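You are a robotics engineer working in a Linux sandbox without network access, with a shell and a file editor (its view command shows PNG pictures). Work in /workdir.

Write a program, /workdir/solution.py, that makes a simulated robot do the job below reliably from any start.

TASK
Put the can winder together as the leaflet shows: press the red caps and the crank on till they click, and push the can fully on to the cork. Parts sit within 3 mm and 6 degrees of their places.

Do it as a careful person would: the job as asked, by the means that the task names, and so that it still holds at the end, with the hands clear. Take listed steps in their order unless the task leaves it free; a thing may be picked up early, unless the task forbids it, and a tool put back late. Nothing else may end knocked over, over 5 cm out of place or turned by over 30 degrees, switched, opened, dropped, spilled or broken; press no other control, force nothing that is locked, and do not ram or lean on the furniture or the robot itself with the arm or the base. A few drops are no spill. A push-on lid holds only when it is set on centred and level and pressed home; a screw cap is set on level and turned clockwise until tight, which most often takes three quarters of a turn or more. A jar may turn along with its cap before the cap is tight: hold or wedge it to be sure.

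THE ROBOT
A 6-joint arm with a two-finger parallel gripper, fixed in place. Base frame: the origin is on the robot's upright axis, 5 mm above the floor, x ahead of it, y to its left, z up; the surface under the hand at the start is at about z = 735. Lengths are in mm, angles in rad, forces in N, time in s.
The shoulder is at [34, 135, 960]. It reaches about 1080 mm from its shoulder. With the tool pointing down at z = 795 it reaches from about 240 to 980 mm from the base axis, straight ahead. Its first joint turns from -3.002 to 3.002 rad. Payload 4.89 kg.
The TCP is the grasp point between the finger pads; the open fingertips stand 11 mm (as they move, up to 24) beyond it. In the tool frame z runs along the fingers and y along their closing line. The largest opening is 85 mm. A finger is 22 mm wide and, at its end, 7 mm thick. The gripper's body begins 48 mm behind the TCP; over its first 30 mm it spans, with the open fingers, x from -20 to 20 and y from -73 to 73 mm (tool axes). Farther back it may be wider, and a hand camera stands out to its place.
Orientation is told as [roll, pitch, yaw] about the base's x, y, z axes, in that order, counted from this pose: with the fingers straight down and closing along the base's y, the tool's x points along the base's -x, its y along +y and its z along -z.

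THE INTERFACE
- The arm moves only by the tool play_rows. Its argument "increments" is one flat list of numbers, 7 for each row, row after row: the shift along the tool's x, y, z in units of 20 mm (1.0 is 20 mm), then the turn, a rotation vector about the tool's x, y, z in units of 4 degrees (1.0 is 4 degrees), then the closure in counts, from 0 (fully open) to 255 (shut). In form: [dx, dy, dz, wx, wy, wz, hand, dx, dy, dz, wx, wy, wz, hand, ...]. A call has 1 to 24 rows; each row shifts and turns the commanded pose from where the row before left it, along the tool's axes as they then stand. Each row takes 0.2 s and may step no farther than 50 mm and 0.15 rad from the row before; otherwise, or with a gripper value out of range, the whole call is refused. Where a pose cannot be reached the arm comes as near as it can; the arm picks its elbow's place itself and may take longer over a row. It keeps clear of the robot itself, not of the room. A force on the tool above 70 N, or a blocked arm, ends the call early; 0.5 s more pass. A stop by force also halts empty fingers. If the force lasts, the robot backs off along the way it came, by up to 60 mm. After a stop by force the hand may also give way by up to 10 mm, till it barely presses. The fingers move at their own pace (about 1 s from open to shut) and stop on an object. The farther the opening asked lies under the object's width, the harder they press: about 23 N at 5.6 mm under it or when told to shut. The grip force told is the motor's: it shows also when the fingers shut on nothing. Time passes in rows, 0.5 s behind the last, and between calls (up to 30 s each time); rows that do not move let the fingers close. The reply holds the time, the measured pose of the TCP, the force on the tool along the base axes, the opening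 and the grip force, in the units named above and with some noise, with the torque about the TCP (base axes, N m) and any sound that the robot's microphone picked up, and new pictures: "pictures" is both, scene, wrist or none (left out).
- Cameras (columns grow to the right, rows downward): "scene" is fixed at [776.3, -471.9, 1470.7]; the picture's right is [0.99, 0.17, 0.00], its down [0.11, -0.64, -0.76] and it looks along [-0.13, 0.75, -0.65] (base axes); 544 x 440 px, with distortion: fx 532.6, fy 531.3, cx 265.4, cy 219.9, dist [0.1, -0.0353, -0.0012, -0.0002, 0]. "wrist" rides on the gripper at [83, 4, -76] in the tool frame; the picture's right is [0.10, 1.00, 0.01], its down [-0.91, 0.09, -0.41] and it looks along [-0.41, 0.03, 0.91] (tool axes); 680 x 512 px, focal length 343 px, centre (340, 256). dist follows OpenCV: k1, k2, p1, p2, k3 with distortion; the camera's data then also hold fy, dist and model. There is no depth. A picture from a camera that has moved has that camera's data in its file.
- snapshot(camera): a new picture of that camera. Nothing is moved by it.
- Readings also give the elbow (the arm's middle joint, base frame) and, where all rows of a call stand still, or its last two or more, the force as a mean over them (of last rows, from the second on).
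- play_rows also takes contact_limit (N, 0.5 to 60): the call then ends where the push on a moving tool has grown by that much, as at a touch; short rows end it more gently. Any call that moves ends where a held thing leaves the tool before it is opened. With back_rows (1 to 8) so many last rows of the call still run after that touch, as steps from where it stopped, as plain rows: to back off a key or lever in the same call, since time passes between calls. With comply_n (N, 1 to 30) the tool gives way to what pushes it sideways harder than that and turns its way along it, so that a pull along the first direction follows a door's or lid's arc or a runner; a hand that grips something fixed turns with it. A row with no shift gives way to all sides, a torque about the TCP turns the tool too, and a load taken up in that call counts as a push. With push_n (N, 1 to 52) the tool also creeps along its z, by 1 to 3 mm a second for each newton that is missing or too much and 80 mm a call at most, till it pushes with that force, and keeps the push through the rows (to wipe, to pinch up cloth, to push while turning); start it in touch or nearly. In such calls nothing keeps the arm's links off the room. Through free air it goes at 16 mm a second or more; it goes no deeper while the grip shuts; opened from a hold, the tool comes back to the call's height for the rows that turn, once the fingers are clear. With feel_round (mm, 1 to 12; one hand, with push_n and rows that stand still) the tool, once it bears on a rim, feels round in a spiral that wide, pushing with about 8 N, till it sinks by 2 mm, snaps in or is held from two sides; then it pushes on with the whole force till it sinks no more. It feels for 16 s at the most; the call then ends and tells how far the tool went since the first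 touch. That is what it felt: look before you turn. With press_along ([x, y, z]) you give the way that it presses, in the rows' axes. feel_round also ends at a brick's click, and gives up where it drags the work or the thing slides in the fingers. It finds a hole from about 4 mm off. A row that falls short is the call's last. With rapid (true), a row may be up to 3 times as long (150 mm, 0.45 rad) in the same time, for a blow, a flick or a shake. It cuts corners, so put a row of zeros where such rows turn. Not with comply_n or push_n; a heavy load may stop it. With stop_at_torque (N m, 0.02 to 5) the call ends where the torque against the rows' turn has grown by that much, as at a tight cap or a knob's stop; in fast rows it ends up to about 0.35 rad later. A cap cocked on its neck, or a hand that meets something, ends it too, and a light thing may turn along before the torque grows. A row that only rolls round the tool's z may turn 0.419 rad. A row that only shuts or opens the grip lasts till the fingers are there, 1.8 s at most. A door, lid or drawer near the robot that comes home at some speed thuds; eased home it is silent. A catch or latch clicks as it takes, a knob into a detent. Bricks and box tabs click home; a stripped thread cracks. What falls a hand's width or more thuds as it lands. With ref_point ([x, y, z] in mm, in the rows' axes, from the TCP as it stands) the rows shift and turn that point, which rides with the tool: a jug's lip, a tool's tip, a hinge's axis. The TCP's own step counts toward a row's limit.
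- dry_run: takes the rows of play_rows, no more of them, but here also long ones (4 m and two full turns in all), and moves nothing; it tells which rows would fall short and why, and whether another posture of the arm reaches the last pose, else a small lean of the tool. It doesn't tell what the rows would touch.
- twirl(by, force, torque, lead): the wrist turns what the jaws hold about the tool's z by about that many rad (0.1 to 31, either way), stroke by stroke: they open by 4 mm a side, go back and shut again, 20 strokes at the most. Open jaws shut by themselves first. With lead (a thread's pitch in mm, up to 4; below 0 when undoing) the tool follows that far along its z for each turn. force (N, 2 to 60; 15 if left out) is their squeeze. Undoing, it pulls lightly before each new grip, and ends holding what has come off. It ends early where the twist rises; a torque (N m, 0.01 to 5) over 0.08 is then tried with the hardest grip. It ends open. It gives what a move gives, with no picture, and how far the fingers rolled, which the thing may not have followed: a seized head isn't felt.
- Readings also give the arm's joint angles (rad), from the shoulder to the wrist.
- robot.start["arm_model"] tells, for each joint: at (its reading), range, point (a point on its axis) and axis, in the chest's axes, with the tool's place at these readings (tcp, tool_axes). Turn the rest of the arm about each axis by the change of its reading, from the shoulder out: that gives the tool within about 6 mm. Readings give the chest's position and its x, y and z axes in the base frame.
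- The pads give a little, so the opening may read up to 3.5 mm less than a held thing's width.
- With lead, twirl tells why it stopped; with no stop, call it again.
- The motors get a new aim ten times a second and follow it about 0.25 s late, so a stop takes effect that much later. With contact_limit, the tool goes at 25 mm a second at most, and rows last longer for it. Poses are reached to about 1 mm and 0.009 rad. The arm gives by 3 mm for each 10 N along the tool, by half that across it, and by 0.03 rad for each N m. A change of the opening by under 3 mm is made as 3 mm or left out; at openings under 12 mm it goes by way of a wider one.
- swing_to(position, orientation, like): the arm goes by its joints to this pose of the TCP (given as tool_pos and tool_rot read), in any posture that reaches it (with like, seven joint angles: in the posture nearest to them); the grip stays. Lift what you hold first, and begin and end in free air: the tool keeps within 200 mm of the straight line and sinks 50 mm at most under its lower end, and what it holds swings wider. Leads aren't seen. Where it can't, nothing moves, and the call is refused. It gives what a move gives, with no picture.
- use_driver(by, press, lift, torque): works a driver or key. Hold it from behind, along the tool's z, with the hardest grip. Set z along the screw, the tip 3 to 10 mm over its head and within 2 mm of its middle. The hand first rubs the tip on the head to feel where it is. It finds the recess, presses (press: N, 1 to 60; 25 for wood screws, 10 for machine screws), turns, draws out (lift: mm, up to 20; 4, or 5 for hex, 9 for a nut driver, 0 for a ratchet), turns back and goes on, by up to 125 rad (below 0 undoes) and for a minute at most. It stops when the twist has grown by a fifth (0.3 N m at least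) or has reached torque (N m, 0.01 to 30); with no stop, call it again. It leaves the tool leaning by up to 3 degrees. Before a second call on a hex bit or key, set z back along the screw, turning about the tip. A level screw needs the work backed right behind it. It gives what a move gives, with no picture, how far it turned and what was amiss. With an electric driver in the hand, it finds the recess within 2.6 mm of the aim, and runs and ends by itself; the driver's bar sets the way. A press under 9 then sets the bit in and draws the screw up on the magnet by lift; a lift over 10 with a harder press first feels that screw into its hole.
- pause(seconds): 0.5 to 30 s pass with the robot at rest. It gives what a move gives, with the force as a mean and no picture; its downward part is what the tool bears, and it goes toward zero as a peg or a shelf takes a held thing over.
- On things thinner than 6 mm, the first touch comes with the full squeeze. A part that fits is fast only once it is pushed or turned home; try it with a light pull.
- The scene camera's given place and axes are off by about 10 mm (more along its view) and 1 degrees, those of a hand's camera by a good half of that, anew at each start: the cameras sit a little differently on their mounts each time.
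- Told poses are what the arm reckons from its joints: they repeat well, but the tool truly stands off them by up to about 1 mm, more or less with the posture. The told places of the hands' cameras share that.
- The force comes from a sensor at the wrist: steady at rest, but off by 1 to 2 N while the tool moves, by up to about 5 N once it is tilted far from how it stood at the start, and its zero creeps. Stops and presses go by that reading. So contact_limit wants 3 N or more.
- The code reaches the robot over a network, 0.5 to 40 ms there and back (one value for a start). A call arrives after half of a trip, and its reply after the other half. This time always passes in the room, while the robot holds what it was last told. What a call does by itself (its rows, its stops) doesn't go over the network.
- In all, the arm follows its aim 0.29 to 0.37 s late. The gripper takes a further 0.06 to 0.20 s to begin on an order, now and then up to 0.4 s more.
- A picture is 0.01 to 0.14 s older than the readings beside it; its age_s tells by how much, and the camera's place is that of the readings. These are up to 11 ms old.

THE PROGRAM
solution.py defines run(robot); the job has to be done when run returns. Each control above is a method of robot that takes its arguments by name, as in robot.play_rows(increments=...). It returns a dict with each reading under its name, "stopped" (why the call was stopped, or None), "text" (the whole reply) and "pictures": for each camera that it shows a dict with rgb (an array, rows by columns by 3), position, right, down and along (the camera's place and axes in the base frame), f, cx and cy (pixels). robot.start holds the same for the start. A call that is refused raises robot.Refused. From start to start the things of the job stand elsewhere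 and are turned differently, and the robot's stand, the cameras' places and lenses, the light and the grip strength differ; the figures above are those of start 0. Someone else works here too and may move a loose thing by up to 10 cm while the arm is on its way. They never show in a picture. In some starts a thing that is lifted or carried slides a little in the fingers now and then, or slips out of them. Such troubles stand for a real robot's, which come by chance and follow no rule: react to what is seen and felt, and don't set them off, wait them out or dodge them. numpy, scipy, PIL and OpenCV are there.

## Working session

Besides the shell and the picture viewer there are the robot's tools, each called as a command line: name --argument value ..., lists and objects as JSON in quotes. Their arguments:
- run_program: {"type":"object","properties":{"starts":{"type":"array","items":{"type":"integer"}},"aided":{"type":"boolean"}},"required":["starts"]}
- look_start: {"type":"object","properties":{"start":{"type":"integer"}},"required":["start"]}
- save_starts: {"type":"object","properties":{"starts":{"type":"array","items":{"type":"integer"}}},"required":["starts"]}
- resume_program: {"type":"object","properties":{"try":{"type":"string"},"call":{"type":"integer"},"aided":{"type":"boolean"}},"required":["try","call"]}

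Start 0 reads:
t: 0.0
tool_pos: [463.1, 215.2, 1078.1]
tool_rot: [0.0, 0.0, 0.0]
force: [0.0, 0.0, 0.0]
moment: [0.0, 0.0, 0.0]
grip_width: 85.1
finger_force: 0.0
joint angles: [0.192, -0.119, 0.0, 1.848, 1.73, 1.571, 0.192]
elbow: [8.9, -2.8, 1381.9]
chest position: [-0.1, 0.1, 960.0]
chest axes: [[1.0, 0.0, 0.0], [0.0, 1.0, 0.0], [0.0, 0.0, 1.0]]
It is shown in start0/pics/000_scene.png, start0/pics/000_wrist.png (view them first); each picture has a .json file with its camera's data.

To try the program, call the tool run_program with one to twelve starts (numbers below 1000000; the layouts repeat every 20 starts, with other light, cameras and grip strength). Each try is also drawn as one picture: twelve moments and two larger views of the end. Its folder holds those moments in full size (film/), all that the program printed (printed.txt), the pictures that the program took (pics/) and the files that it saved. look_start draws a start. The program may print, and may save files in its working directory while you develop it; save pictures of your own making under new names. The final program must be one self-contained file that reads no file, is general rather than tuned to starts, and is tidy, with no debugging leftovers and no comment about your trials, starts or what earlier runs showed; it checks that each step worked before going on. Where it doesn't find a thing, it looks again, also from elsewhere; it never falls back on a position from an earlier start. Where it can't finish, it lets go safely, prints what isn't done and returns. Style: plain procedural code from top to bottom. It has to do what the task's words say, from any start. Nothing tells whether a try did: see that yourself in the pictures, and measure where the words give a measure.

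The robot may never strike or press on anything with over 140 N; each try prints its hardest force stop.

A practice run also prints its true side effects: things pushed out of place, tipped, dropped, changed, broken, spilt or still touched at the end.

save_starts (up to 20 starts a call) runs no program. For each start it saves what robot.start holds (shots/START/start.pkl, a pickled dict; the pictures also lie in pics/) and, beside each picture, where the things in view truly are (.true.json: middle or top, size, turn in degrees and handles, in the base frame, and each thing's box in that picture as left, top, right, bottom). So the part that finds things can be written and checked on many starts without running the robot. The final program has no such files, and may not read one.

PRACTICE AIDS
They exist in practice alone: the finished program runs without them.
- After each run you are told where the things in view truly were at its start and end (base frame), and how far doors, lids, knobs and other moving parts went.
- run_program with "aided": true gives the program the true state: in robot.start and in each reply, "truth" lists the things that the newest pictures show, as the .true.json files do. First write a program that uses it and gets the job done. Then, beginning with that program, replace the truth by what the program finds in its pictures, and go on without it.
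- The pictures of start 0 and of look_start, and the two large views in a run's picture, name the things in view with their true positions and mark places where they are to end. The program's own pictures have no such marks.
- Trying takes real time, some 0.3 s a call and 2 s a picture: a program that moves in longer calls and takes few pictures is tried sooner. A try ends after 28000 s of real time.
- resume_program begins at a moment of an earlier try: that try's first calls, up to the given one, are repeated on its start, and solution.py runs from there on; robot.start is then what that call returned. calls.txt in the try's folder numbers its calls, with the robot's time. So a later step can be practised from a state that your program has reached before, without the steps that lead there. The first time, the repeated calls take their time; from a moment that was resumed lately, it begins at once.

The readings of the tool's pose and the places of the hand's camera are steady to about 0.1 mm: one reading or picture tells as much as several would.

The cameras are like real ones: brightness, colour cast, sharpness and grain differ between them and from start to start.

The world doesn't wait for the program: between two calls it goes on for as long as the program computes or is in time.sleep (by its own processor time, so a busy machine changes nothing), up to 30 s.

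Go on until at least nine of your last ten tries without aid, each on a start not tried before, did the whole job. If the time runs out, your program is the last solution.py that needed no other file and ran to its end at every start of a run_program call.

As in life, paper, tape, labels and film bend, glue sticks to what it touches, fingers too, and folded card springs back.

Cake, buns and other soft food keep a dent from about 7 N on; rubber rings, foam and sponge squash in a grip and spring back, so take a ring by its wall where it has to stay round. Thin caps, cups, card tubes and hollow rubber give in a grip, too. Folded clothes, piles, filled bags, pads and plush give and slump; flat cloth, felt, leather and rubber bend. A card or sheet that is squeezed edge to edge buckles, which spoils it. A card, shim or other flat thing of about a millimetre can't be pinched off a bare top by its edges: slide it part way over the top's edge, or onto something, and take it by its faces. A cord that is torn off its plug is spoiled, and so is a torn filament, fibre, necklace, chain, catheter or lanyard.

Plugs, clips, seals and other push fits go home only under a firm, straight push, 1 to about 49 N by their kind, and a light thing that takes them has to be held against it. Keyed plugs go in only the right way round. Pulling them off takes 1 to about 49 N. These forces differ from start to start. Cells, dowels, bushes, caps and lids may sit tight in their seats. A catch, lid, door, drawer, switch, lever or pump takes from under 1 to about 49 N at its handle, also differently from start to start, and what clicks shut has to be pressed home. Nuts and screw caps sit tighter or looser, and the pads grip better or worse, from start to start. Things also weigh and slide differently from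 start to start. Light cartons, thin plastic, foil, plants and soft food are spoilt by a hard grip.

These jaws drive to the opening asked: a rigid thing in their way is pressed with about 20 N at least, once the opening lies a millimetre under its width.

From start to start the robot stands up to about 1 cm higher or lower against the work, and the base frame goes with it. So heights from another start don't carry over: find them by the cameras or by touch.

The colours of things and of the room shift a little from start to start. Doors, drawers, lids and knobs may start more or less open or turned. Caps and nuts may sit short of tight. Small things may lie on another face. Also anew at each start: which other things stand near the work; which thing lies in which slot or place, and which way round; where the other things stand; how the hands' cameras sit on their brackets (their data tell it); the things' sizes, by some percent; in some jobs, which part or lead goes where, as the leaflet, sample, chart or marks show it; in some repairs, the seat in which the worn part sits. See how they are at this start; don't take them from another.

```bash
cd /workdir; ls -laR . | head -50; cat start0/pics/*.json; nproc; python3 -c "import cv2, scipy, numpy; print(cv2.__version__, scipy.__version__, numpy.__version__)"
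```

```text
.:
total 16
drwxr-xr-x  4 agent agent 4096 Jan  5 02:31 .
drwxr-xr-x 22 root  root  4096 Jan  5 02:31 ..
drwxr-xr-x  2 agent agent 4096 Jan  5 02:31 pics
drwxr-xr-x  3 agent agent 4096 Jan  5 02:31 start0

./pics:
total 8
drwxr-xr-x 2 agent agent 4096 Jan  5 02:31 .
drwxr-xr-x 4 agent agent 4096 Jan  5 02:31 ..

./start0:
total 12
drwxr-xr-x 3 agent agent 4096 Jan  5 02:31 .
drwxr-xr-x 4 agent agent 4096 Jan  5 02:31 ..
drwxr-xr-x 2 agent agent 4096 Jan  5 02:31 pics

./start0/pics:
total 864
drwxr-xr-x 2 agent agent   4096 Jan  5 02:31 .
drwxr-xr-x 3 agent agent   4096 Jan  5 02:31 ..
-rw-r--r-- 1 agent agent    273 Jan  1  1970 000_scene.json
-rw-r--r-- 1 agent agent 310133 Jan  1  1970 000_scene.png
-rw-r--r-- 1 agent agent    197 Jan  1  1970 000_wrist.json
-rw-r--r-- 1 agent agent 553400 Jan  1  1970 000_wrist.png
{"position": [776.3, -471.9, 1470.7], "right": [0.9859, 0.1673, 0.0], "down": [0.1085, -0.6392, -0.7613], "along": [-0.1274, 0.7506, -0.6484], "f": 532.6, "cx": 265.4, "cy": 219.9, "fy": 531.3, "dist": [0.1, -0.0353, -0.0012, -0.0002, 0], "model": "radial", "age_s": 0.036}{"position": [379.2, 218.0, 1154.0], "right": [-0.0964, 0.9952, -0.0102], "down": [0.9071, 0.0921, 0.4108], "along": [0.4098, 0.0303, -0.9116], "f": 343.2, "cx": 340.0, "cy": 256.0, "age_s": 0.051}2
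4.12.0 1.16.1 2.3.5
```

View /workdir/start0/pics/000_scene.png

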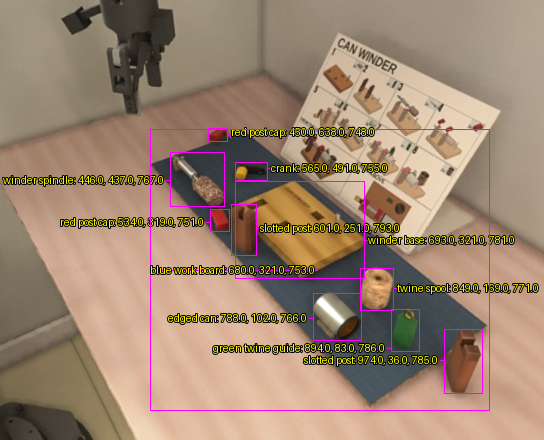

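View /workdir/start0/pics/000_wrist.png

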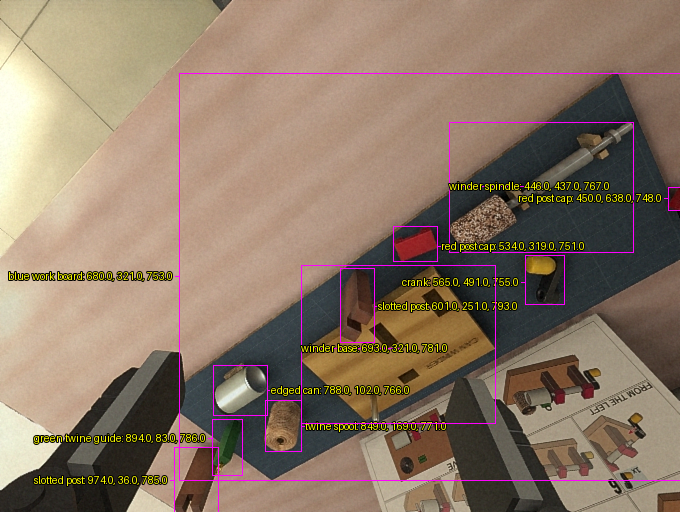

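save_starts --starts '[0,1,2,3,4,5,6,7,8,9,10,11,12,13,14,15,16,17,18,19]'

```text
shots/0: start.pkl, pics/000_scene.true.json, pics/000_wrist.true.json
shots/1: start.pkl, pics/000_scene.true.json, pics/000_wrist.true.json
shots/2: start.pkl, pics/000_scene.true.json, pics/000_wrist.true.json
shots/3: start.pkl, pics/000_scene.true.json, pics/000_wrist.true.json
shots/4: start.pkl, pics/000_scene.true.json, pics/000_wrist.true.json
shots/5: start.pkl, pics/000_scene.true.json, pics/000_wrist.true.json
shots/6: start.pkl, pics/000_scene.true.json, pics/000_wrist.true.json
shots/7: start.pkl, pics/000_scene.true.json, pics/000_wrist.true.json
shots/8: start.pkl, pics/000_scene.true.json, pics/000_wrist.true.json
shots/9: start.pkl, pics/000_scene.true.json, pics/000_wrist.true.json
shots/10: start.pkl, pics/000_scene.true.json, pics/000_wrist.true.json
shots/11: start.pkl, pics/000_scene.true.json, pics/000_wrist.true.json
shots/12: start.pkl, pics/000_scene.true.json, pics/000_wrist.true.json
shots/13: start.pkl, pics/000_scene.true.json, pics/000_wrist.true.json
shots/14: start.pkl, pics/000_scene.true.json, pics/000_wrist.true.json
shots/15: start.pkl, pics/000_scene.true.json, pics/000_wrist.true.json
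shots/16: start.pkl, pics/000_scene.true.json, pics/000_wrist.true.json
shots/17: start.pkl, pics/000_scene.true.json, pics/000_wrist.true.json
shots/18: start.pkl, pics/000_scene.true.json, pics/000_wrist.true.json
shots/19: start.pkl, pics/000_scene.true.json, pics/000_wrist.true.json
```

look_start --start 1

```text
t: 0.0
tool_pos: [259.3, 393.2, 1042.7]
tool_rot: [0.0, 0.0, 0.0]
force: [0.0, 0.0, 0.0]
moment: [0.0, 0.0, 0.0]
grip_width: 85.2
finger_force: 0.0
joint angles: [0.794, -0.141, 0.0, 1.96, 1.819, 1.571, 0.792]
elbow: [13.0, -37.9, 1381.0]
chest position: [0.1, -0.1, 960.0]
chest axes: [[1.0, -0.0003, 0.0], [0.0003, 1.0, 0.0], [0.0, 0.0, 1.0]]
pictures: runs/002_start1/pics/000_scene.png, runs/002_start1/pics/000_wrist.png
```

```bash
cd /workdir; ls -R shots/0; cat shots/0/pics/000_scene.true.json; echo; cat shots/1/pics/000_scene.true.json; python3 -c "
import pickle
d=pickle.load(open('shots/0/start.pkl','rb'))
for k,v in d.items():
    if k!='pictures': print(k,v)
    else:
        for c,p in v.items(): print(c,{a:(b if a!='rgb' else b.shape) for a,b in p.items()})
"
```

```text
shots/0:
pics
start.pkl

shots/0/pics:
000_scene.json
000_scene.png
000_scene.true.json
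000_wrist.json
000_wrist.png
000_wrist.true.json
{"time_s": 0.0, "things": [{"name": "slotted post", "centre": [601.0, 251.0, 793.0], "size": [19.0, 41.0, 100.0], "yaw": 67.0, "tilt": 0, "foot_top_z": [743.0, 843.0], "box": [231, 204, 256, 255]}, {"name": "slotted post", "centre": [974.0, 36.0, 785.0], "size": [19.0, 41.0, 100.0], "yaw": -171.0, "tilt": 0, "foot_top_z": [735.0, 835.0], "box": [444, 329, 482, 393]}, {"name": "winder spindle", "centre": [446.0, 437.0, 767.0], "size": [40.0, 40.0, 206.0], "yaw": -135.0, "tilt": 90, "foot_top_z": [744.0, 789.0], "box": [170, 152, 224, 206]}, {"name": "edged can", "centre": [788.0, 102.0, 766.0], "size": [47.0, 47.0, 67.0], "yaw": 45.0, "tilt": 90, "foot_top_z": [741.0, 792.0], "box": [313, 293, 361, 340]}, {"name": "twine spool", "centre": [849.0, 169.0, 771.0], "size": [48.0, 48.0, 56.0], "yaw": -170.0, "tilt": 0, "foot_top_z": [743.0, 799.0], "box": [360, 268, 393, 310]}, {"name": "green twine guide", "centre": [894.0, 83.0, 786.0], "size": [26.0, 17.0, 85.0], "yaw": -37.0, "tilt": 0, "foot_top_z": [743.0, 829.0], "box": [391, 309, 419, 351]}, {"name": "red post cap", "centre": [534.0, 319.0, 751.0], "size": [25.0, 47.0, 16.0], "yaw": -150.0, "tilt": 0, "foot_top_z": [743.0, 759.0], "box": [210, 209, 229, 231]}, {"name": "red post cap", "centre": [450.0, 638.0, 748.0], "size": [25.0, 47.0, 16.0], "yaw": -16.0, "tilt": 13, "foot_top_z": [735.0, 761.0], "box": [208, 128, 227, 141]}, {"name": "crank", "centre": [565.0, 491.0, 755.0], "size": [64.0, 22.0, 48.0], "yaw": 1.0, "tilt": 90, "foot_top_z": [743.0, 766.0], "box": [235, 162, 267, 180]}, {"name": "winder base", "centre": [693.0, 321.0, 781.0], "size": [223.0, 149.0, 75.0], "yaw": -45.0, "tilt": 0, "foot_top_z": [743.0, 819.0], "box": [235, 181, 364, 278]}, {"name": "blue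 work board", "centre": [680.0, 321.0, 753.0], "size": [744.0, 260.0, 36.0], "yaw": -45.0, "tilt": 0, "foot_top_z": [735.0, 771.0], "box": [150, 129, 489, 410]}]}
{"time_s": 0.0, "things": [{"name": "slotted post", "centre": [768.0, 151.0, 800.0], "size": [19.0, 41.0, 100.0], "yaw": 129.0, "tilt": 0, "foot_top_z": [750.0, 850.0], "box": [377, 290, 407, 338]}, {"name": "slotted post", "centre": [617.0, 123.0, 751.0], "size": [19.0, 41.0, 100.0], "yaw": -8.0, "tilt": 90, "foot_top_z": [741.0, 760.0], "box": [291, 314, 332, 363]}, {"name": "winder spindle", "centre": [332.0, 530.0, 773.0], "size": [40.0, 40.0, 208.0], "yaw": -130.0, "tilt": 90, "foot_top_z": [750.0, 796.0], "box": [170, 175, 231, 220]}, {"name": "edged can", "centre": [704.0, 222.0, 773.0], "size": [47.0, 47.0, 67.0], "yaw": 50.0, "tilt": 90, "foot_top_z": [747.0, 799.0], "box": [336, 276, 376, 313]}, {"name": "twine spool", "centre": [719.0, 309.0, 778.0], "size": [49.0, 49.0, 56.0], "yaw": -55.0, "tilt": 0, "foot_top_z": [750.0, 806.0], "box": [347, 246, 373, 280]}, {"name": "green twine guide", "centre": [806.0, 171.0, 793.0], "size": [26.0, 17.0, 86.0], "yaw": 118.0, "tilt": 0, "foot_top_z": [750.0, 836.0], "box": [401, 294, 419, 329]}, {"name": "red post cap", "centre": [393.0, 579.0, 758.0], "size": [25.0, 48.0, 16.0], "yaw": -17.0, "tilt": 0, "foot_top_z": [750.0, 766.0], "box": [216, 180, 233, 198]}, {"name": "red post cap", "centre": [399.0, 740.0, 758.0], "size": [25.0, 48.0, 16.0], "yaw": 119.0, "tilt": 0, "foot_top_z": [750.0, 766.0], "box": [224, 146, 244, 159]}, {"name": "crank", "centre": [463.0, 584.0, 761.0], "size": [65.0, 22.0, 49.0], "yaw": 10.0, "tilt": 90, "foot_top_z": [750.0, 772.0], "box": [239, 177, 265, 197]}, {"name": "winder base", "centre": [591.0, 434.0, 788.0], "size": [225.0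, 150.0, 76.0], "yaw": -40.0, "tilt": 0, "foot_top_z": [750.0, 826.0], "box": [244, 188, 359, 270]}, {"name": "blue work board", "centre": [577.0, 433.0, 760.0], "size": [750.0, 262.0, 37.0], "yaw": -40.0, "tilt": 0, "foot_top_z": [741.0, 778.0], "box": [152, 147, 468, 359]}]}stopped None
text t: 0.0
tool_pos: [463.1, 215.2, 1078.1]
tool_rot: [0.0, 0.0, 0.0]
force: [0.0, 0.0, 0.0]
moment: [0.0, 0.0, 0.0]
grip_width: 85.1
finger_force: 0.0
joint angles: [0.192, -0.119, 0.0, 1.848, 1.73, 1.571, 0.192]
elbow: [8.9, -2.8, 1381.9]
chest position: [-0.1, 0.1, 960.0]
chest axes: [[1.0, 0.0, 0.0], [0.0, 1.0, 0.0], [0.0, 0.0, 1.0]]
t 0.0
tool_pos [463.1, 215.2, 1078.1]
tool_rot [0.0, 0.0, 0.0]
force [0.0, 0.0, 0.0]
moment [0.0, 0.0, 0.0]
grip_width 85.1
finger_force 0.0
joint angles [0.192, -0.119, 0.0, 1.848, 1.73, 1.571, 0.192]
elbow [8.9, -2.8, 1381.9]
chest position [-0.1, 0.1, 960.0]
chest axes [[1.0, 0.0, 0.0], [0.0, 1.0, 0.0], [0.0, 0.0, 1.0]]
scene {'position': array([ 776.3, -471.9, 1470.7]), 'right': array([0.9859, 0.1673, 0.    ]), 'down': array([ 0.1085, -0.6392, -0.7613]), 'along': array([-0.1274,  0.7506, -0.6484]), 'f': 532.6, 'cx': 265.4, 'cy': 219.9, 'fy': 531.3, 'dist': array([ 0.1   , -0.0353, -0.0012, -0.0002,  0.    ]), 'model': 'radial', 'age_s': 0.036, 'rgb': (440, 544, 3)}
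wrist {'position': array([ 379.2,  218. , 1154. ]), 'right': array([-0.0964,  0.9952, -0.0102]), 'down': array([0.9071, 0.0921, 0.4108]), 'along': array([ 0.4098,  0.0303, -0.9116]), 'f': 343.2, 'cx': 340.0, 'cy': 256.0, 'age_s': 0.051, 'rgb': (512, 680, 3)}
arm_model {'at': [0.19251, -0.11921, 0.0, 1.84813, 1.7298, 1.57097, 0.19234], 'range': [[-2.96706, 2.96706], [-1.65806, 1.95477], [0.0, 0.0], [0.03491, 2.86234], [-1.15192, 4.76475], [-2.96706, 2.96706], [-3.05433, 3.05433]], 'point': [[60.0, 0.0, 0.0], [33.6, 135.4, 0.0], [33.6, 135.4, 0.0], [9.1, -2.8, 422.0], [389.0, 71.3, 360.2], [364.7, 195.9, 360.2], [462.9, 215.1, 260.3]], 'axis': [[0.0, 0.0, 1.0], [-0.1914, 0.9815, 0.0], [0.0, 0.0, 0.0], [-0.1914, 0.9815, 0.0], [0.1914, -0.9815, 0.0], [-0.9815, -0.1914, -0.0007], [0.0007, -0.0001, -1.0]], 'slides': [False, False, False, False, False, False, False], 'tcp': [463.0, 215.1, 118.2], 'tool_axes': [[-1.0, -0.0003, -0.0007], [-0.0003, 1.0, -0.0001], [0.0007, -0.0001, -1.0]]}
```

View /workdir/runs/002_start1/pics/000_scene.png

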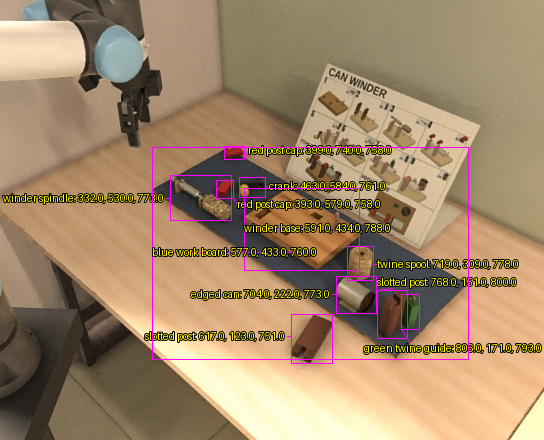

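View /workdir/runs/002_start1/pics/000_wrist.png

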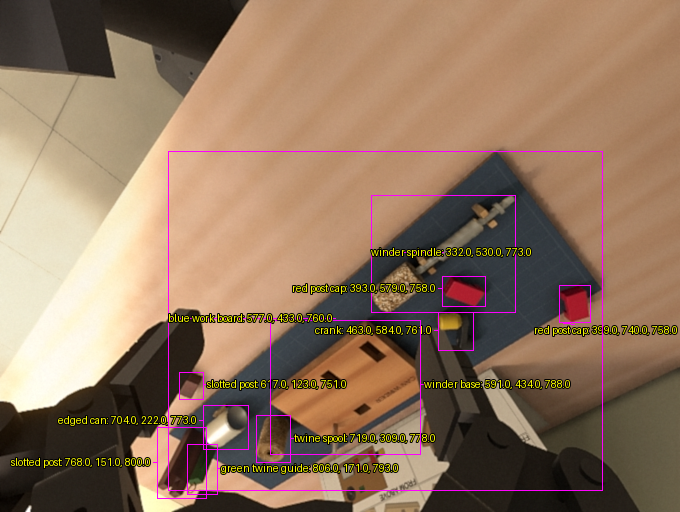

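```bash
cd /workdir; mkdir -p dev view; cat > dev/survey.py <<'E'
import json,pickle,numpy as np
for s in range(20):
    d=pickle.load(open(f'shots/{s}/start.pkl','rb'))
    T=json.load(open(f'shots/{s}/pics/000_scene.true.json'))['things']
    T2=json.load(open(f'shots/{s}/pics/000_wrist.true.json'))['things']
    for t in T2:
        if not any(t['name']==u['name'] and t['centre']==u['centre'] for u in T): T.append(t)
    b=[t for t in T if t['name']=='blue work board'][0]
    a=np.radians(b['yaw']); R=np.array([[np.cos(a),np.sin(a)],[-np.sin(a),np.cos(a)]])
    print('==',s,d['tool_pos'],b['centre'],b['yaw'],b['size'],b['foot_top_z'])
    o=[]
    for t in T:
        if t is b: continue
        p=R@(np.array(t['centre'][:2])-b['centre'][:2])
        o.append(f"{t['name'].split()[-1]}({p[0]:.0f},{p[1]:.0f},f{t['foot_top_z'][0]-b['foot_top_z'][0]:.0f},y{(t['yaw']-b['yaw']+180)%360-180:.0f},t{t['tilt']})")
    print(' '.join(o))
E
python3 dev/survey.py
cat > dev/mont.py <<'E'
import sys,cv2,numpy as np
def mont(ims,cols,out):
    h=max(i.shape[0] for i in ims); w=max(i.shape[1] for i in ims)
    rows=(len(ims)+cols-1)//cols
    M=np.zeros((rows*h,cols*w,3),np.uint8)
    for k,i in enumerate(ims):
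        M[k//cols*h:k//cols*h+i.shape[0],k%cols*w:k%cols*w+i.shape[1]]=i
    cv2.imwrite(out,M)
if __name__=='__main__':
    mont([cv2.imread(f) for f in sys.argv[3:]],int(sys.argv[2]),sys.argv[1])
E
python3 dev/mont.py view/a.png 3 shots/{2,3,4,5,6,7,8,9,10}/pics/000_scene.png
python3 dev/mont.py view/b.png 3 shots/{11,12,13,14,15,16,17,18,19}/pics/000_scene.png
```

```text
== 0 [463.1, 215.2, 1078.1] [680.0, 321.0, 753.0] -45.0 [744.0, 260.0, 36.0] [735.0, 771.0]
post(-6,-105,f8,y112,t0) post(409,6,f0,y-126,t0) spindle(-247,-83,f9,y-90,t90) can(231,-78,f6,y90,t90) spool(227,12,f8,y-125,t0) guide(320,-17,f8,y8,t0) cap(-102,-105,f8,y-105,t0) cap(-387,62,f0,y29,t13) crank(-202,39,f8,y46,t90) base(9,9,f8,y0,t0)
== 1 [259.3, 393.2, 1042.7] [577.0, 433.0, 760.0] -40.0 [750.0, 262.0, 37.0] [741.0, 778.0]
post(328,-93,f9,y169,t0) post(230,-212,f0,y32,t90) spindle(-250,-83,f9,y-90,t90) can(233,-80,f6,y90,t90) spool(188,-4,f9,y-15,t0) guide(344,-54,f9,y158,t0) cap(-235,-6,f9,y23,t0) cap(-334,121,f9,y159,t0) crank(-184,42,f9,y50,t90) base(10,10,f9,y0,t0)
== 2 [294.4, 395.1, 1041.4] [526.0, 417.0, 765.0] -42.0 [792.0, 277.0, 39.0] [745.0, 784.0]
post(328,27,f9,y-86,t0) post(21,-122,f9,y-105,t0) spindle(-264,-88,f10,y-90,t90) can(246,-85,f6,y90,t90) spool(169,27,f9,y-151,t0) guide(340,-23,f9,y66,t0) cap(-262,-35,f9,y-110,t0) cap(-106,-150,f0,y-57,t11) crank(-214,66,f9,y104,t90) base(10,9,f9,y0,t0)Traceback (most recent call last):
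  File "/workdir/dev/survey.py", line 8, in <module>
    b=[t for t in T if t['name']=='blue work board'][0]
      ~~~~~~~~~~~~~~~~~~~~~~~~~~~~~~~~~~~~~~~~~~~~~~^^^
IndexError: list index out of range
```

View /workdir/view/a.png

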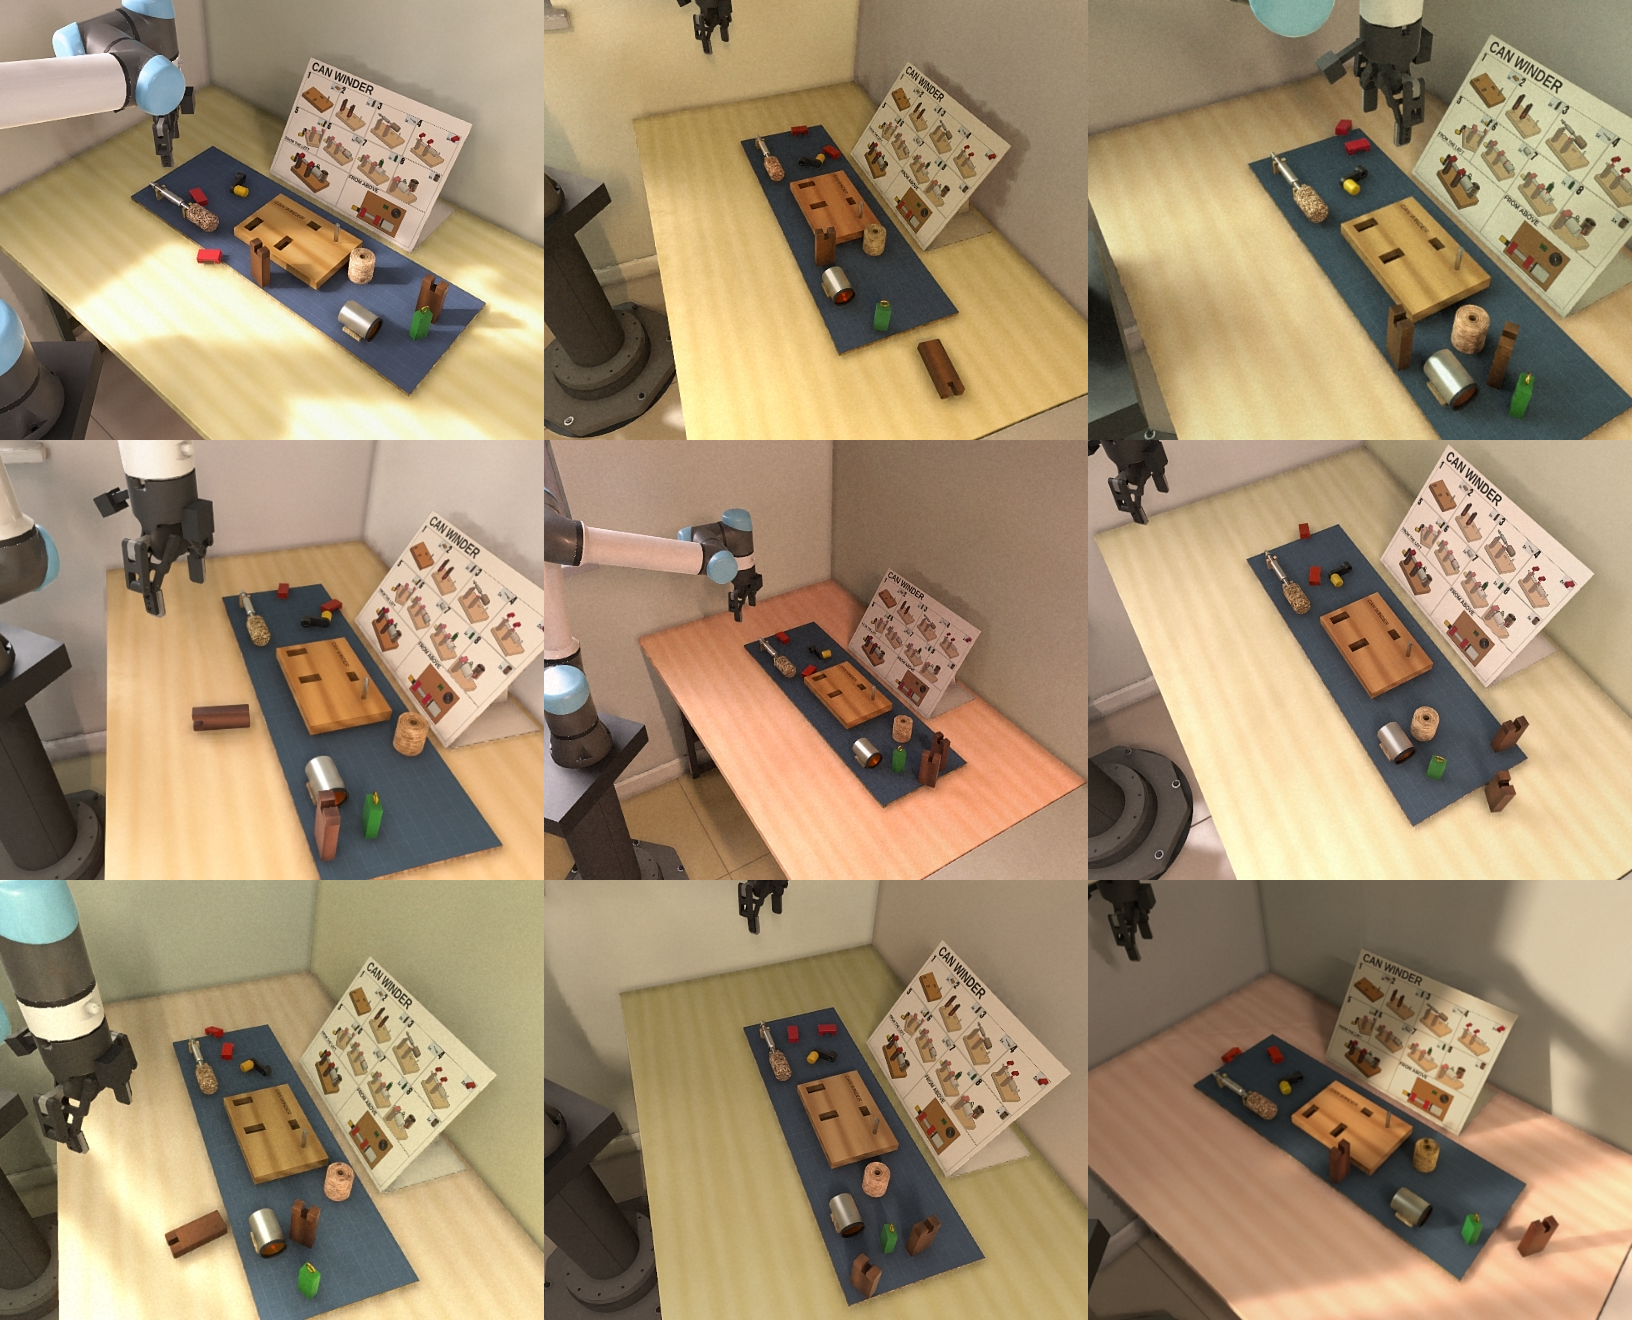

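View /workdir/view/b.png

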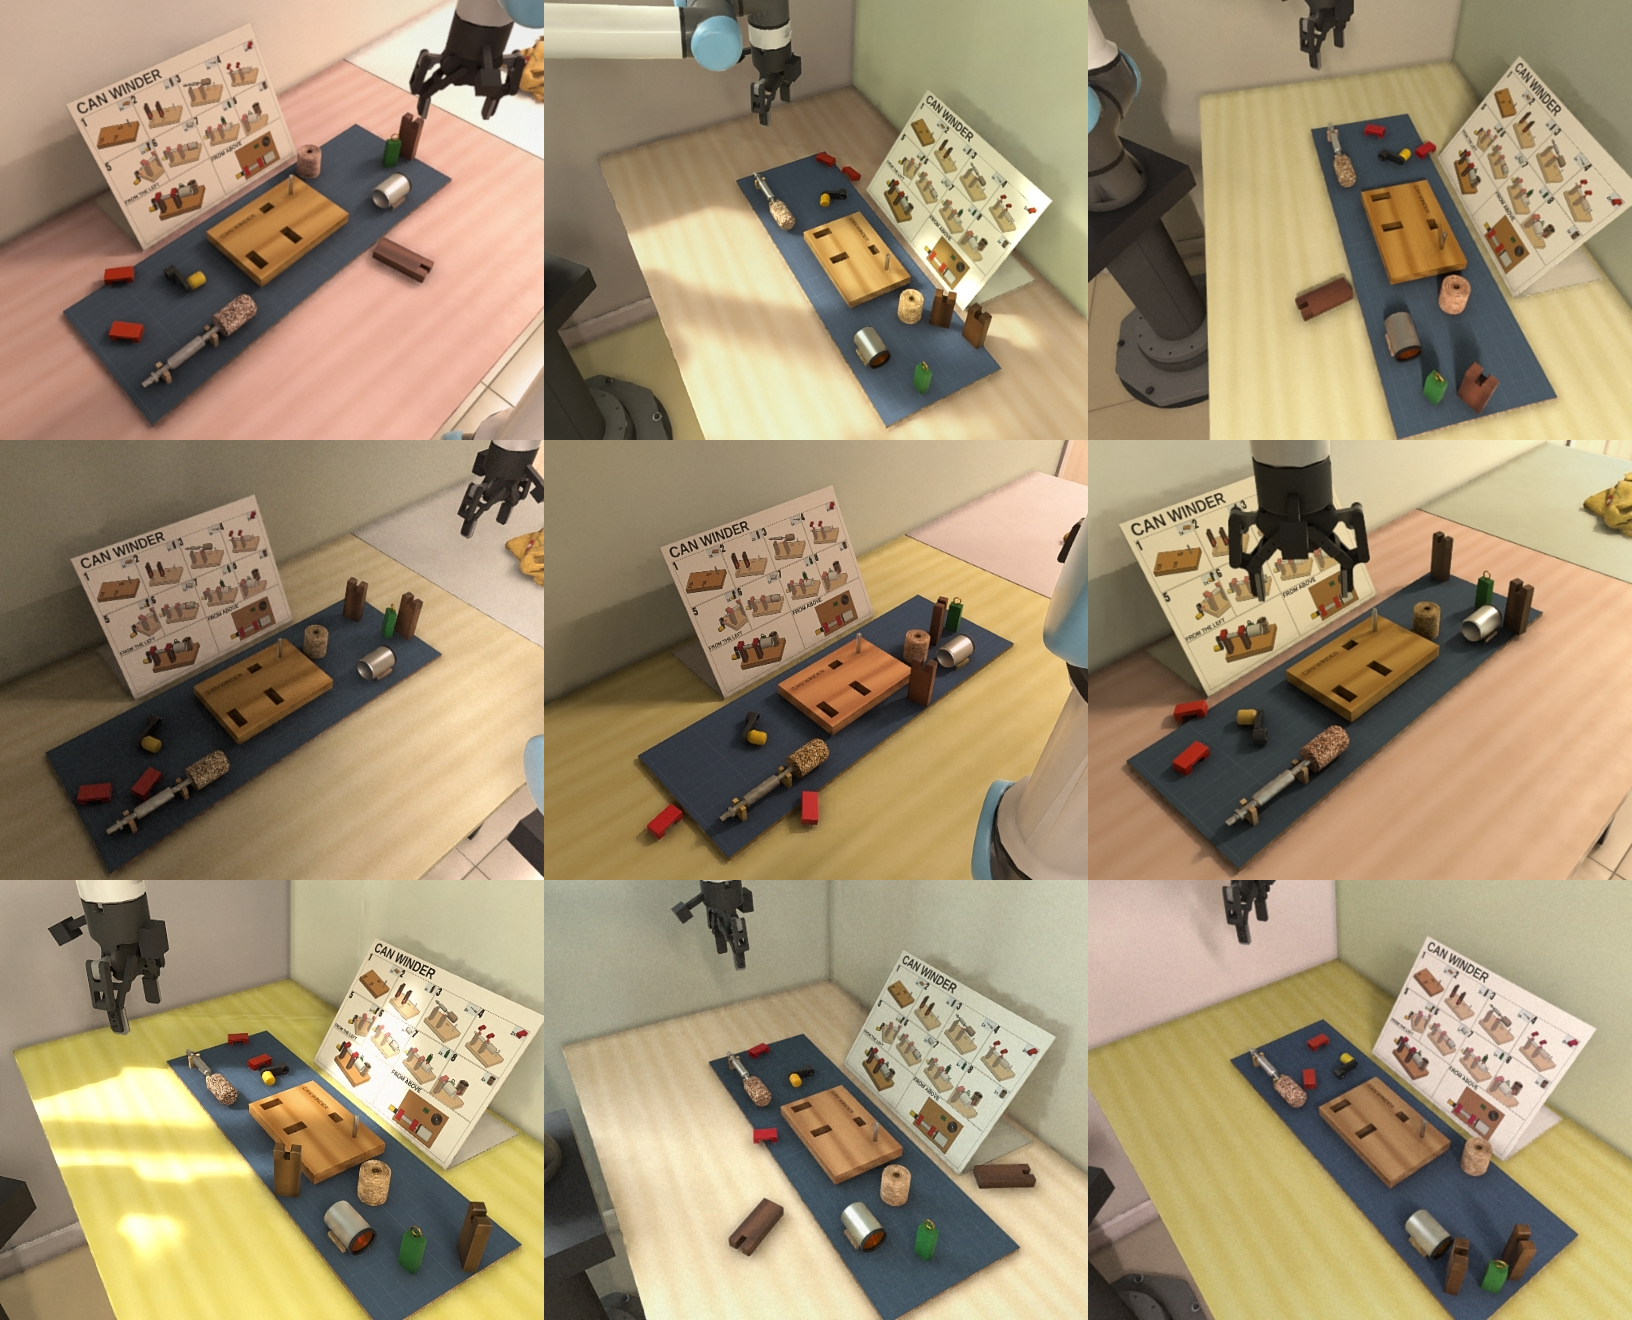

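```bash
cd /workdir; cat > dev/survey.py <<'E'
import json,pickle,numpy as np,sys
for s in map(int,sys.argv[1:]):
    d=pickle.load(open(f'shots/{s}/start.pkl','rb'))
    T=json.load(open(f'shots/{s}/pics/000_scene.true.json'))['things']
    T2=json.load(open(f'shots/{s}/pics/000_wrist.true.json'))['things']
    for t in T2:
        if not any(t['name']==u['name'] and t['centre']==u['centre'] for u in T): T.append(t)
    b=[t for t in T if t['name']=='winder base'][0]
    a=np.radians(b['yaw']); R=np.array([[np.cos(a),np.sin(a)],[-np.sin(a),np.cos(a)]])
    print('==',s,d['tool_pos'],b['centre'],b['yaw'],b['size'],b['foot_top_z'], d['wrist']['f'],d['wrist']['rgb'].shape, np.round(d['wrist']['position']-d['tool_pos']))
    o=[]
    for t in T:
        if t is b or 'board' in t['name']: continue
        p=R@(np.array(t['centre'][:2])-b['centre'][:2])
        o.append(f"{t['name'].split()[-1]}({p[0]:.0f},{p[1]:.0f},f{t['foot_top_z'][0]-b['foot_top_z'][0]:.0f},y{(t['yaw']-b['yaw']+180)%360-180:.0f},t{t['tilt']})")
    print(' '.join(o))
E
python3 dev/survey.py $(seq 0 19)
```

```text
Traceback (most recent call last):
  File "/workdir/dev/survey.py", line 10, in <module>
    print('==',s,d['tool_pos'],b['centre'],b['yaw'],b['size'],b['foot_top_z'], d['wrist']['f'],d['wrist']['rgb'].shape, np.round(d['wrist']['position']-d['tool_pos']))
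                                                                               ~^^^^^^^^^
KeyError: 'wrist'
```

```bash
cd /workdir; sed -i "s/d\['wrist'\]/d['pictures']['wrist']/g" dev/survey.py; python3 dev/survey.py $(seq 0 19)
```

```text
== 0 [463.1, 215.2, 1078.1] [693.0, 321.0, 781.0] -45.0 [223.0, 149.0, 75.0] [743.0, 819.0] 343.2 (512, 680, 3) [-84.   3.  76.]
post(-16,-115,f0,y112,t0) post(400,-3,f-8,y-126,t0) spindle(-257,-93,f1,y-90,t90) can(222,-88,f-2,y90,t90) spool(218,3,f0,y-125,t0) guide(310,-26,f0,y8,t0) cap(-111,-114,f0,y-105,t0) cap(-396,52,f-8,y29,t13) crank(-211,30,f0,y46,t90)
== 1 [259.3, 393.2, 1042.7] [591.0, 434.0, 788.0] -40.0 [225.0, 150.0, 76.0] [750.0, 826.0] 300.1 (512, 680, 3) [-81.   2.  78.]
post(317,-103,f0,y169,t0) post(220,-222,f-9,y32,t90) spindle(-260,-93,f0,y-90,t90) can(223,-90,f-3,y90,t90) spool(178,-13,f0,y-15,t0) guide(334,-63,f0,y158,t0) cap(-245,-16,f0,y23,t0) cap(-344,111,f0,y159,t0) crank(-194,33,f0,y50,t90)
== 2 [294.4, 395.1, 1041.4] [540.0, 417.0, 794.0] -42.0 [238.0, 158.0, 80.0] [754.0, 834.0] 334.2 (512, 680, 3) [-79.  -2.  76.]
post(317,18,f0,y-86,t0) post(11,-132,f0,y-105,t0) spindle(-274,-98,f1,y-90,t90) can(236,-94,f-3,y90,t90) spool(159,18,f0,y-151,t0) guide(330,-33,f0,y66,t0) cap(-272,-45,f0,y-110,t0) cap(-116,-160,f-9,y-57,t11) crank(-224,56,f0,y104,t90)Traceback (most recent call last):
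  File "/workdir/dev/survey.py", line 8, in <module>
    b=[t for t in T if t['name']=='winder base'][0]
      ~~~~~~~~~~~~~~~~~~~~~~~~~~~~~~~~~~~~~~~~~~^^^
IndexError: list index out of range
```

```bash
cd /workdir; cat shots/3/pics/000_scene.true.json; echo;  cat shots/3/pics/000_wrist.true.json | head -c 600
```

```text
{"time_s": 0.0, "things": [{"name": "slotted post", "centre": [1053.0, -29.0, 750.0], "size": [19.0, 42.0, 103.0], "yaw": -83.0, "tilt": 90, "foot_top_z": [740.0, 760.0], "box": [373, 338, 421, 400]}, {"name": "slotted post", "centre": [763.0, 131.0, 801.0], "size": [19.0, 42.0, 103.0], "yaw": 125.0, "tilt": 0, "foot_top_z": [749.0, 852.0], "box": [271, 226, 292, 267]}, {"name": "winder spindle", "centre": [470.0, 430.0, 773.0], "size": [41.0, 41.0, 214.0], "yaw": -125.0, "tilt": 90, "foot_top_z": [753.0, 794.0], "box": [211, 133, 241, 181]}, {"name": "edged can", "centre": [820.0, 61.0, 773.0], "size": [48.0, 48.0, 69.0], "yaw": 43.0, "tilt": 90, "foot_top_z": [747.0, 800.0], "box": [278, 267, 311, 306]}, {"name": "twine spool", "centre": [855.0, 214.0, 778.0], "size": [50.0, 50.0, 58.0], "yaw": 53.0, "tilt": 0, "foot_top_z": [749.0, 807.0], "box": [318, 224, 342, 256]}, {"name": "green twine guide", "centre": [928.0, 13.0, 793.0], "size": [27.0, 17.0, 89.0], "yaw": 17.0, "tilt": 0, "foot_top_z": [749.0, 838.0], "box": [329, 300, 347, 331]}, {"name": "red post cap", "centre": [498.0, 603.0, 757.0], "size": [26.0, 49.0, 16.0], "yaw": 124.0, "tilt": 0, "foot_top_z": [749.0, 766.0], "box": [247, 125, 264, 136]}, {"name": "red post cap", "centre": [631.0, 533.0, 757.0], "size": [26.0, 49.0, 16.0], "yaw": -117.0, "tilt": 0, "foot_top_z": [749.0, 766.0], "box": [279, 145, 296, 160]}, {"name": "crank", "centre": [593.0, 471.0, 761.0], "size": [67.0, 23.0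, 50.0], "yaw": -178.0, "tilt": 90, "foot_top_z": [749.0, 772.0], "box": [254, 154, 281, 168]}]}
{"time_s": 0.0, "things": [{"name": "slotted post", "centre": [1053.0, -29.0, 750.0], "size": [19.0, 42.0, 103.0], "yaw": -83.0, "tilt": 90, "foot_top_z": [740.0, 760.0]}, {"name": "slotted post", "centre": [763.0, 131.0, 801.0], "size": [19.0, 42.0, 103.0], "yaw": 125.0, "tilt": 0, "foot_top_z": [749.0, 852.0], "box": [51, 490, 86, 512]}, {"name": "winder spindle", "centre": [470.0, 430.0, 773.0], "size": [41.0, 41.0, 214.0], "yaw": -125.0, "tilt": 90, "foot_top_z": [753.0, 794.0], "box": [208, 319, 335, 420]}, {"name": "edged can", "centre": [820.0, 61.0, 773.0], "size": [48.0, 48.0, 69.0], 
```

```bash
cd /workdir; cat > dev/survey.py <<'E'
import json,pickle,numpy as np,sys
for s in map(int,sys.argv[1:]):
    d=pickle.load(open(f'shots/{s}/start.pkl','rb'))
    T=json.load(open(f'shots/{s}/pics/000_scene.true.json'))['things']
    sp=[t for t in T if t['name']=='winder spindle'][0]
    sc=sp['size'][2]/206
    yaw=sp['yaw']+90
    a=np.radians(yaw); R=np.array([[np.cos(a),np.sin(a)],[-np.sin(a),np.cos(a)]])
    c=np.array(sp['centre'][:2])+R.T@np.array([257,93])*sc
    z0=[t for t in T if t['name']=='twine spool'][0]['foot_top_z'][0]
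    print('==',s,np.round(d['tool_pos']),c.round(),yaw,'sc %.3f'%sc,z0, d['pictures']['wrist']['f'],d['pictures']['wrist']['rgb'].shape[:2], any('base' in t['name'] for t in T))
    o=[]
    for t in T:
        if 'base' in t['name'] or 'board' in t['name'] or t is sp: continue
        p=R@(np.array(t['centre'][:2])-c)
        o.append(f"{t['name'].split()[-1]}({p[0]:.0f},{p[1]:.0f},f{t['foot_top_z'][0]-z0:.0f},y{(t['yaw']-yaw+180)%360-180:.0f},t{t['tilt']})")
    print(' '.join(o))
E
python3 dev/survey.py $(seq 0 19)
```

```text
== 0 [ 463.  215. 1078.] [693. 321.] -45.0 sc 1.000 743.0 343.2 (512, 680) True
post(-16,-115,f0,y112,t0) post(400,-3,f-8,y-126,t0) can(222,-88,f-2,y90,t90) spool(217,2,f0,y-125,t0) guide(310,-27,f0,y8,t0) cap(-111,-114,f0,y-105,t0) cap(-396,52,f-8,y29,t13) crank(-211,29,f0,y46,t90)
== 1 [ 259.  393. 1043.] [591. 435.] -40.0 sc 1.010 750.0 300.1 (512, 680) True
post(318,-104,f0,y169,t0) post(220,-222,f-9,y32,t90) can(223,-91,f-3,y90,t90) spool(179,-14,f0,y-15,t0) guide(334,-64,f0,y158,t0) cap(-244,-17,f0,y23,t0) cap(-343,110,f0,y159,t0) crank(-194,32,f0,y50,t90)
== 2 [ 294.  395. 1041.] [541. 418.] -42.0 sc 1.068 754.0 334.2 (512, 680) True
post(317,16,f0,y-86,t0) post(11,-133,f0,y-105,t0) can(236,-96,f-3,y90,t90) spool(159,16,f0,y-151,t0) guide(329,-35,f0,y66,t0) cap(-272,-46,f0,y-110,t0) cap(-116,-161,f-9,y-57,t11) crank(-225,55,f0,y104,t90)
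== 3 [ 282.  541. 1018.] [744. 356.] -35.0 sc 1.039 749.0 351.0 (512, 680) False
post(474,-138,f-9,y-48,t90) post(145,-173,f0,y160,t0) can(231,-198,f-2,y78,t90) spool(172,-53,f0,y88,t0) guide(347,-176,f0,y52,t0) cap(-343,61,f0,y159,t0) cap(-194,80,f0,y-82,t0) crank(-190,8,f0,y-143,t90)
== 4 [ 573. -104. 1035.] [ 628. -128.] -87.0 sc 1.024 745.0 334.3 (512, 680) True
post(244,-21,f0,y-146,t0) post(150,-128,f0,y82,t0) can(226,-92,f-3,y90,t90) spool(176,-19,f0,y175,t0) guide(296,-30,f0,y-52,t0) cap(-321,78,f0,y-8,t0) cap(-403,90,f-9,y46,t11) crank(-223,20,f0,y98,t90) leaflet(4,236,f-9,y0,t0)
== 5 [ 560.   21. 1090.] [689. 302.] -49.0 sc 1.068 743.0 300.9 (512, 680) False
post(39,-230,f-9,y170,t90) post(324,-128,f0,y-96,t0) can(235,-93,f-3,y90,t90) spool(179,84,f0,y-113,t0) guide(316,-53,f0,y168,t0) cap(-383,14,f0,y-111,t0) cap(-276,109,f0,y-156,t0) crank(-229,52,f-1,y-117,t90)
== 6 [ 320.  471. 1004.] [636. 481.] -38.0 sc 1.078 753.0 305.8 (512, 680) True
post(386,-8,f0,y-56,t0) post(353,53,f0,y87,t0) can(237,-93,f-3,y90,t90) spool(216,40,f0,y-70,t0) guide(310,-45,f0,y-99,t0) cap(-368,-21,f0,y91,t0) cap(-159,-41,f0,y28,t0) crank(-231,45,f0,y175,t90)
== 7 [ 299.  384. 1006.] [745. 342.] -47.0 sc 1.000 741.0 312.7 (512, 680) False
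post(391,10,f-9,y68,t0) post(317,91,f0,y170,t0) can(220,-89,f-3,y90,t90) spool(217,-23,f0,y139,t0) guide(301,-57,f0,y-141,t0) cap(-243,-20,f0,y59,t0) cap(-394,30,f-9,y-111,t12) crank(-212,37,f0,y91,t90)
== 8 [ 591.  -52. 1070.] [705. 268.] -49.0 sc 1.029 754.0 296.4 (512, 680) False
post(248,-32,f0,y-45,t0) post(178,-205,f-9,y102,t90) can(228,-90,f-3,y90,t90) spool(173,70,f0,y-129,t0) guide(333,-58,f0,y-155,t0) cap(-394,-27,f-9,y-63,t16) cap(-300,-16,f0,y69,t0) crank(-208,30,f0,y20,t90)
== 9 [ 295.  558. 1056.] [ 79. 596.] 137.0 sc 1.005 739.0 315.3 (512, 680) False
post(-857,-85,f0,y116,t0) post(-825,-206,f0,y9,t0) can(-738,-102,f-3,y-90,t90) spool(-689,-183,f0,y6,t0) guide(-805,-154,f0,y170,t0) cap(-211,-163,f0,y-104,t0) cap(-225,-254,f0,y-16,t0) crank(-322,-204,f0,y-136,t90)
== 10 [ 186.  617. 1079.] [630. 385.] -41.0 sc 1.053 740.0 320.9 (512, 680) False
post(63,-115,f0,y178,t0) post(447,-0,f-9,y-30,t0) can(232,-89,f-3,y90,t90) spool(183,31,f0,y36,t0) guide(349,-60,f0,y147,t0) cap(-323,63,f0,y68,t0) cap(-415,-13,f-9,y-171,t27) crank(-210,15,f0,y64,t90)
== 11 [ 565.  124. 1069.] [587. 389.] -44.0 sc 1.053 756.0 353.4 (512, 680) True
post(121,-214,f-9,y96,t90) post(370,-32,f0,y-176,t0) can(234,-95,f-3,y90,t90) spool(173,82,f0,y77,t0) guide(318,-28,f0,y-32,t0) cap(-344,11,f0,y39,t0) cap(-289,121,f0,y54,t0) crank(-204,35,f0,y85,t90)
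== 12 [ 462.  452. 1084.] [660. 413.] -40.0 sc 1.015 739.0 316.2 (512, 680) True
post(224,78,f0,y-42,t0) post(286,114,f0,y-81,t0) can(223,-85,f-2,y90,t90) spool(177,34,f0,y31,t0) guide(328,-37,f0,y-177,t0) cap(-346,103,f0,y120,t0) cap(-269,139,f-8,y-78,t23) crank(-201,51,f0,y59,t90)
== 13 [ 431.  338. 1056.] [687. 227.] -48.0 sc 1.078 746.0 291.7 (512, 680) True
post(360,-9,f0,y123,t0) post(114,-211,f-9,y-46,t90) can(237,-90,f-3,y90,t90) spool(181,29,f0,y-71,t0) guide(338,-69,f0,y30,t0) cap(-351,16,f0,y-32,t0) cap(-245,123,f0,y27,t0) crank(-244,38,f0,y-135,t90)
== 14 [ 558. -125. 1045.] [754. 446.] -48.0 sc 1.073 756.0 292.4 (512, 680) False
post(300,-310,f0,y162,t0) post(276,-434,f0,y139,t0) can(137,-388,f-2,y56,t90) spool(156,-251,f0,y65,t0) guide(263,-397,f0,y-159,t0) cap(-304,28,f0,y-158,t0) cap(-261,-48,f0,y79,t0) crank(-163,-12,f0,y-9,t90)
== 15 [ 375.  225. 1063.] [275. 580.] -7.0 sc 1.010 753.0 298.4 (512, 680) False
post(247,-19,f0,y-69,t0) post(75,-116,f0,y-165,t0) can(223,-87,f-3,y90,t90) spool(172,-28,f0,y149,t0) guide(308,-19,f0,y108,t0) cap(-244,-158,f-9,y-40,t11) cap(-418,-24,f-8,y101,t0) crank(-204,27,f0,y31,t90)
== 16 [ 516.  379. 1055.] [734. 294.] -47.0 sc 1.005 748.0 297.9 (512, 680) True
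post(275,-124,f0,y168,t0) post(333,92,f0,y-12,t0) can(222,-84,f-3,y90,t90) spool(154,-9,f0,y17,t0) guide(296,-40,f0,y-96,t0) cap(-322,47,f0,y101,t0) cap(-264,135,f-8,y-134,t11) crank(-225,29,f0,y-136,t90)
== 17 [ 365.  232. 1087.] [577. 422.] -42.0 sc 1.044 756.0 300.2 (512, 680) True
post(103,-125,f0,y140,t0) post(355,28,f0,y55,t0) can(231,-94,f-3,y89,t90) spool(183,-7,f0,y96,t0) guide(319,-51,f0,y8,t0) cap(-265,32,f0,y4,t0) cap(-385,40,f0,y154,t0) crank(-200,37,f-1,y78,t90)
== 18 [ 545.  130. 1036.] [ 622. -171.] 269.0 sc 1.024 740.0 296.3 (512, 680) True
post(119,-240,f-9,y-62,t90) post(246,209,f-9,y99,t90) can(225,-93,f-3,y90,t90) spool(183,3,f0,y136,t0) guide(304,-27,f0,y13,t0) cap(-69,-136,f0,y-24,t0) cap(-362,-18,f0,y14,t0) crank(-208,26,f0,y81,t90)
== 19 [ 364.  496. 1114.] [646. 356.] -40.0 sc 1.058 759.0 326.0 (512, 680) False
post(351,-19,f0,y-127,t0) post(309,-112,f0,y39,t0) can(234,-95,f-3,y90,t90) spool(175,88,f0,y-156,t0) guide(351,-69,f0,y33,t0) cap(-320,57,f0,y-176,t0) cap(-223,-35,f0,y61,t0) crank(-208,51,f0,y-89,t90)
```

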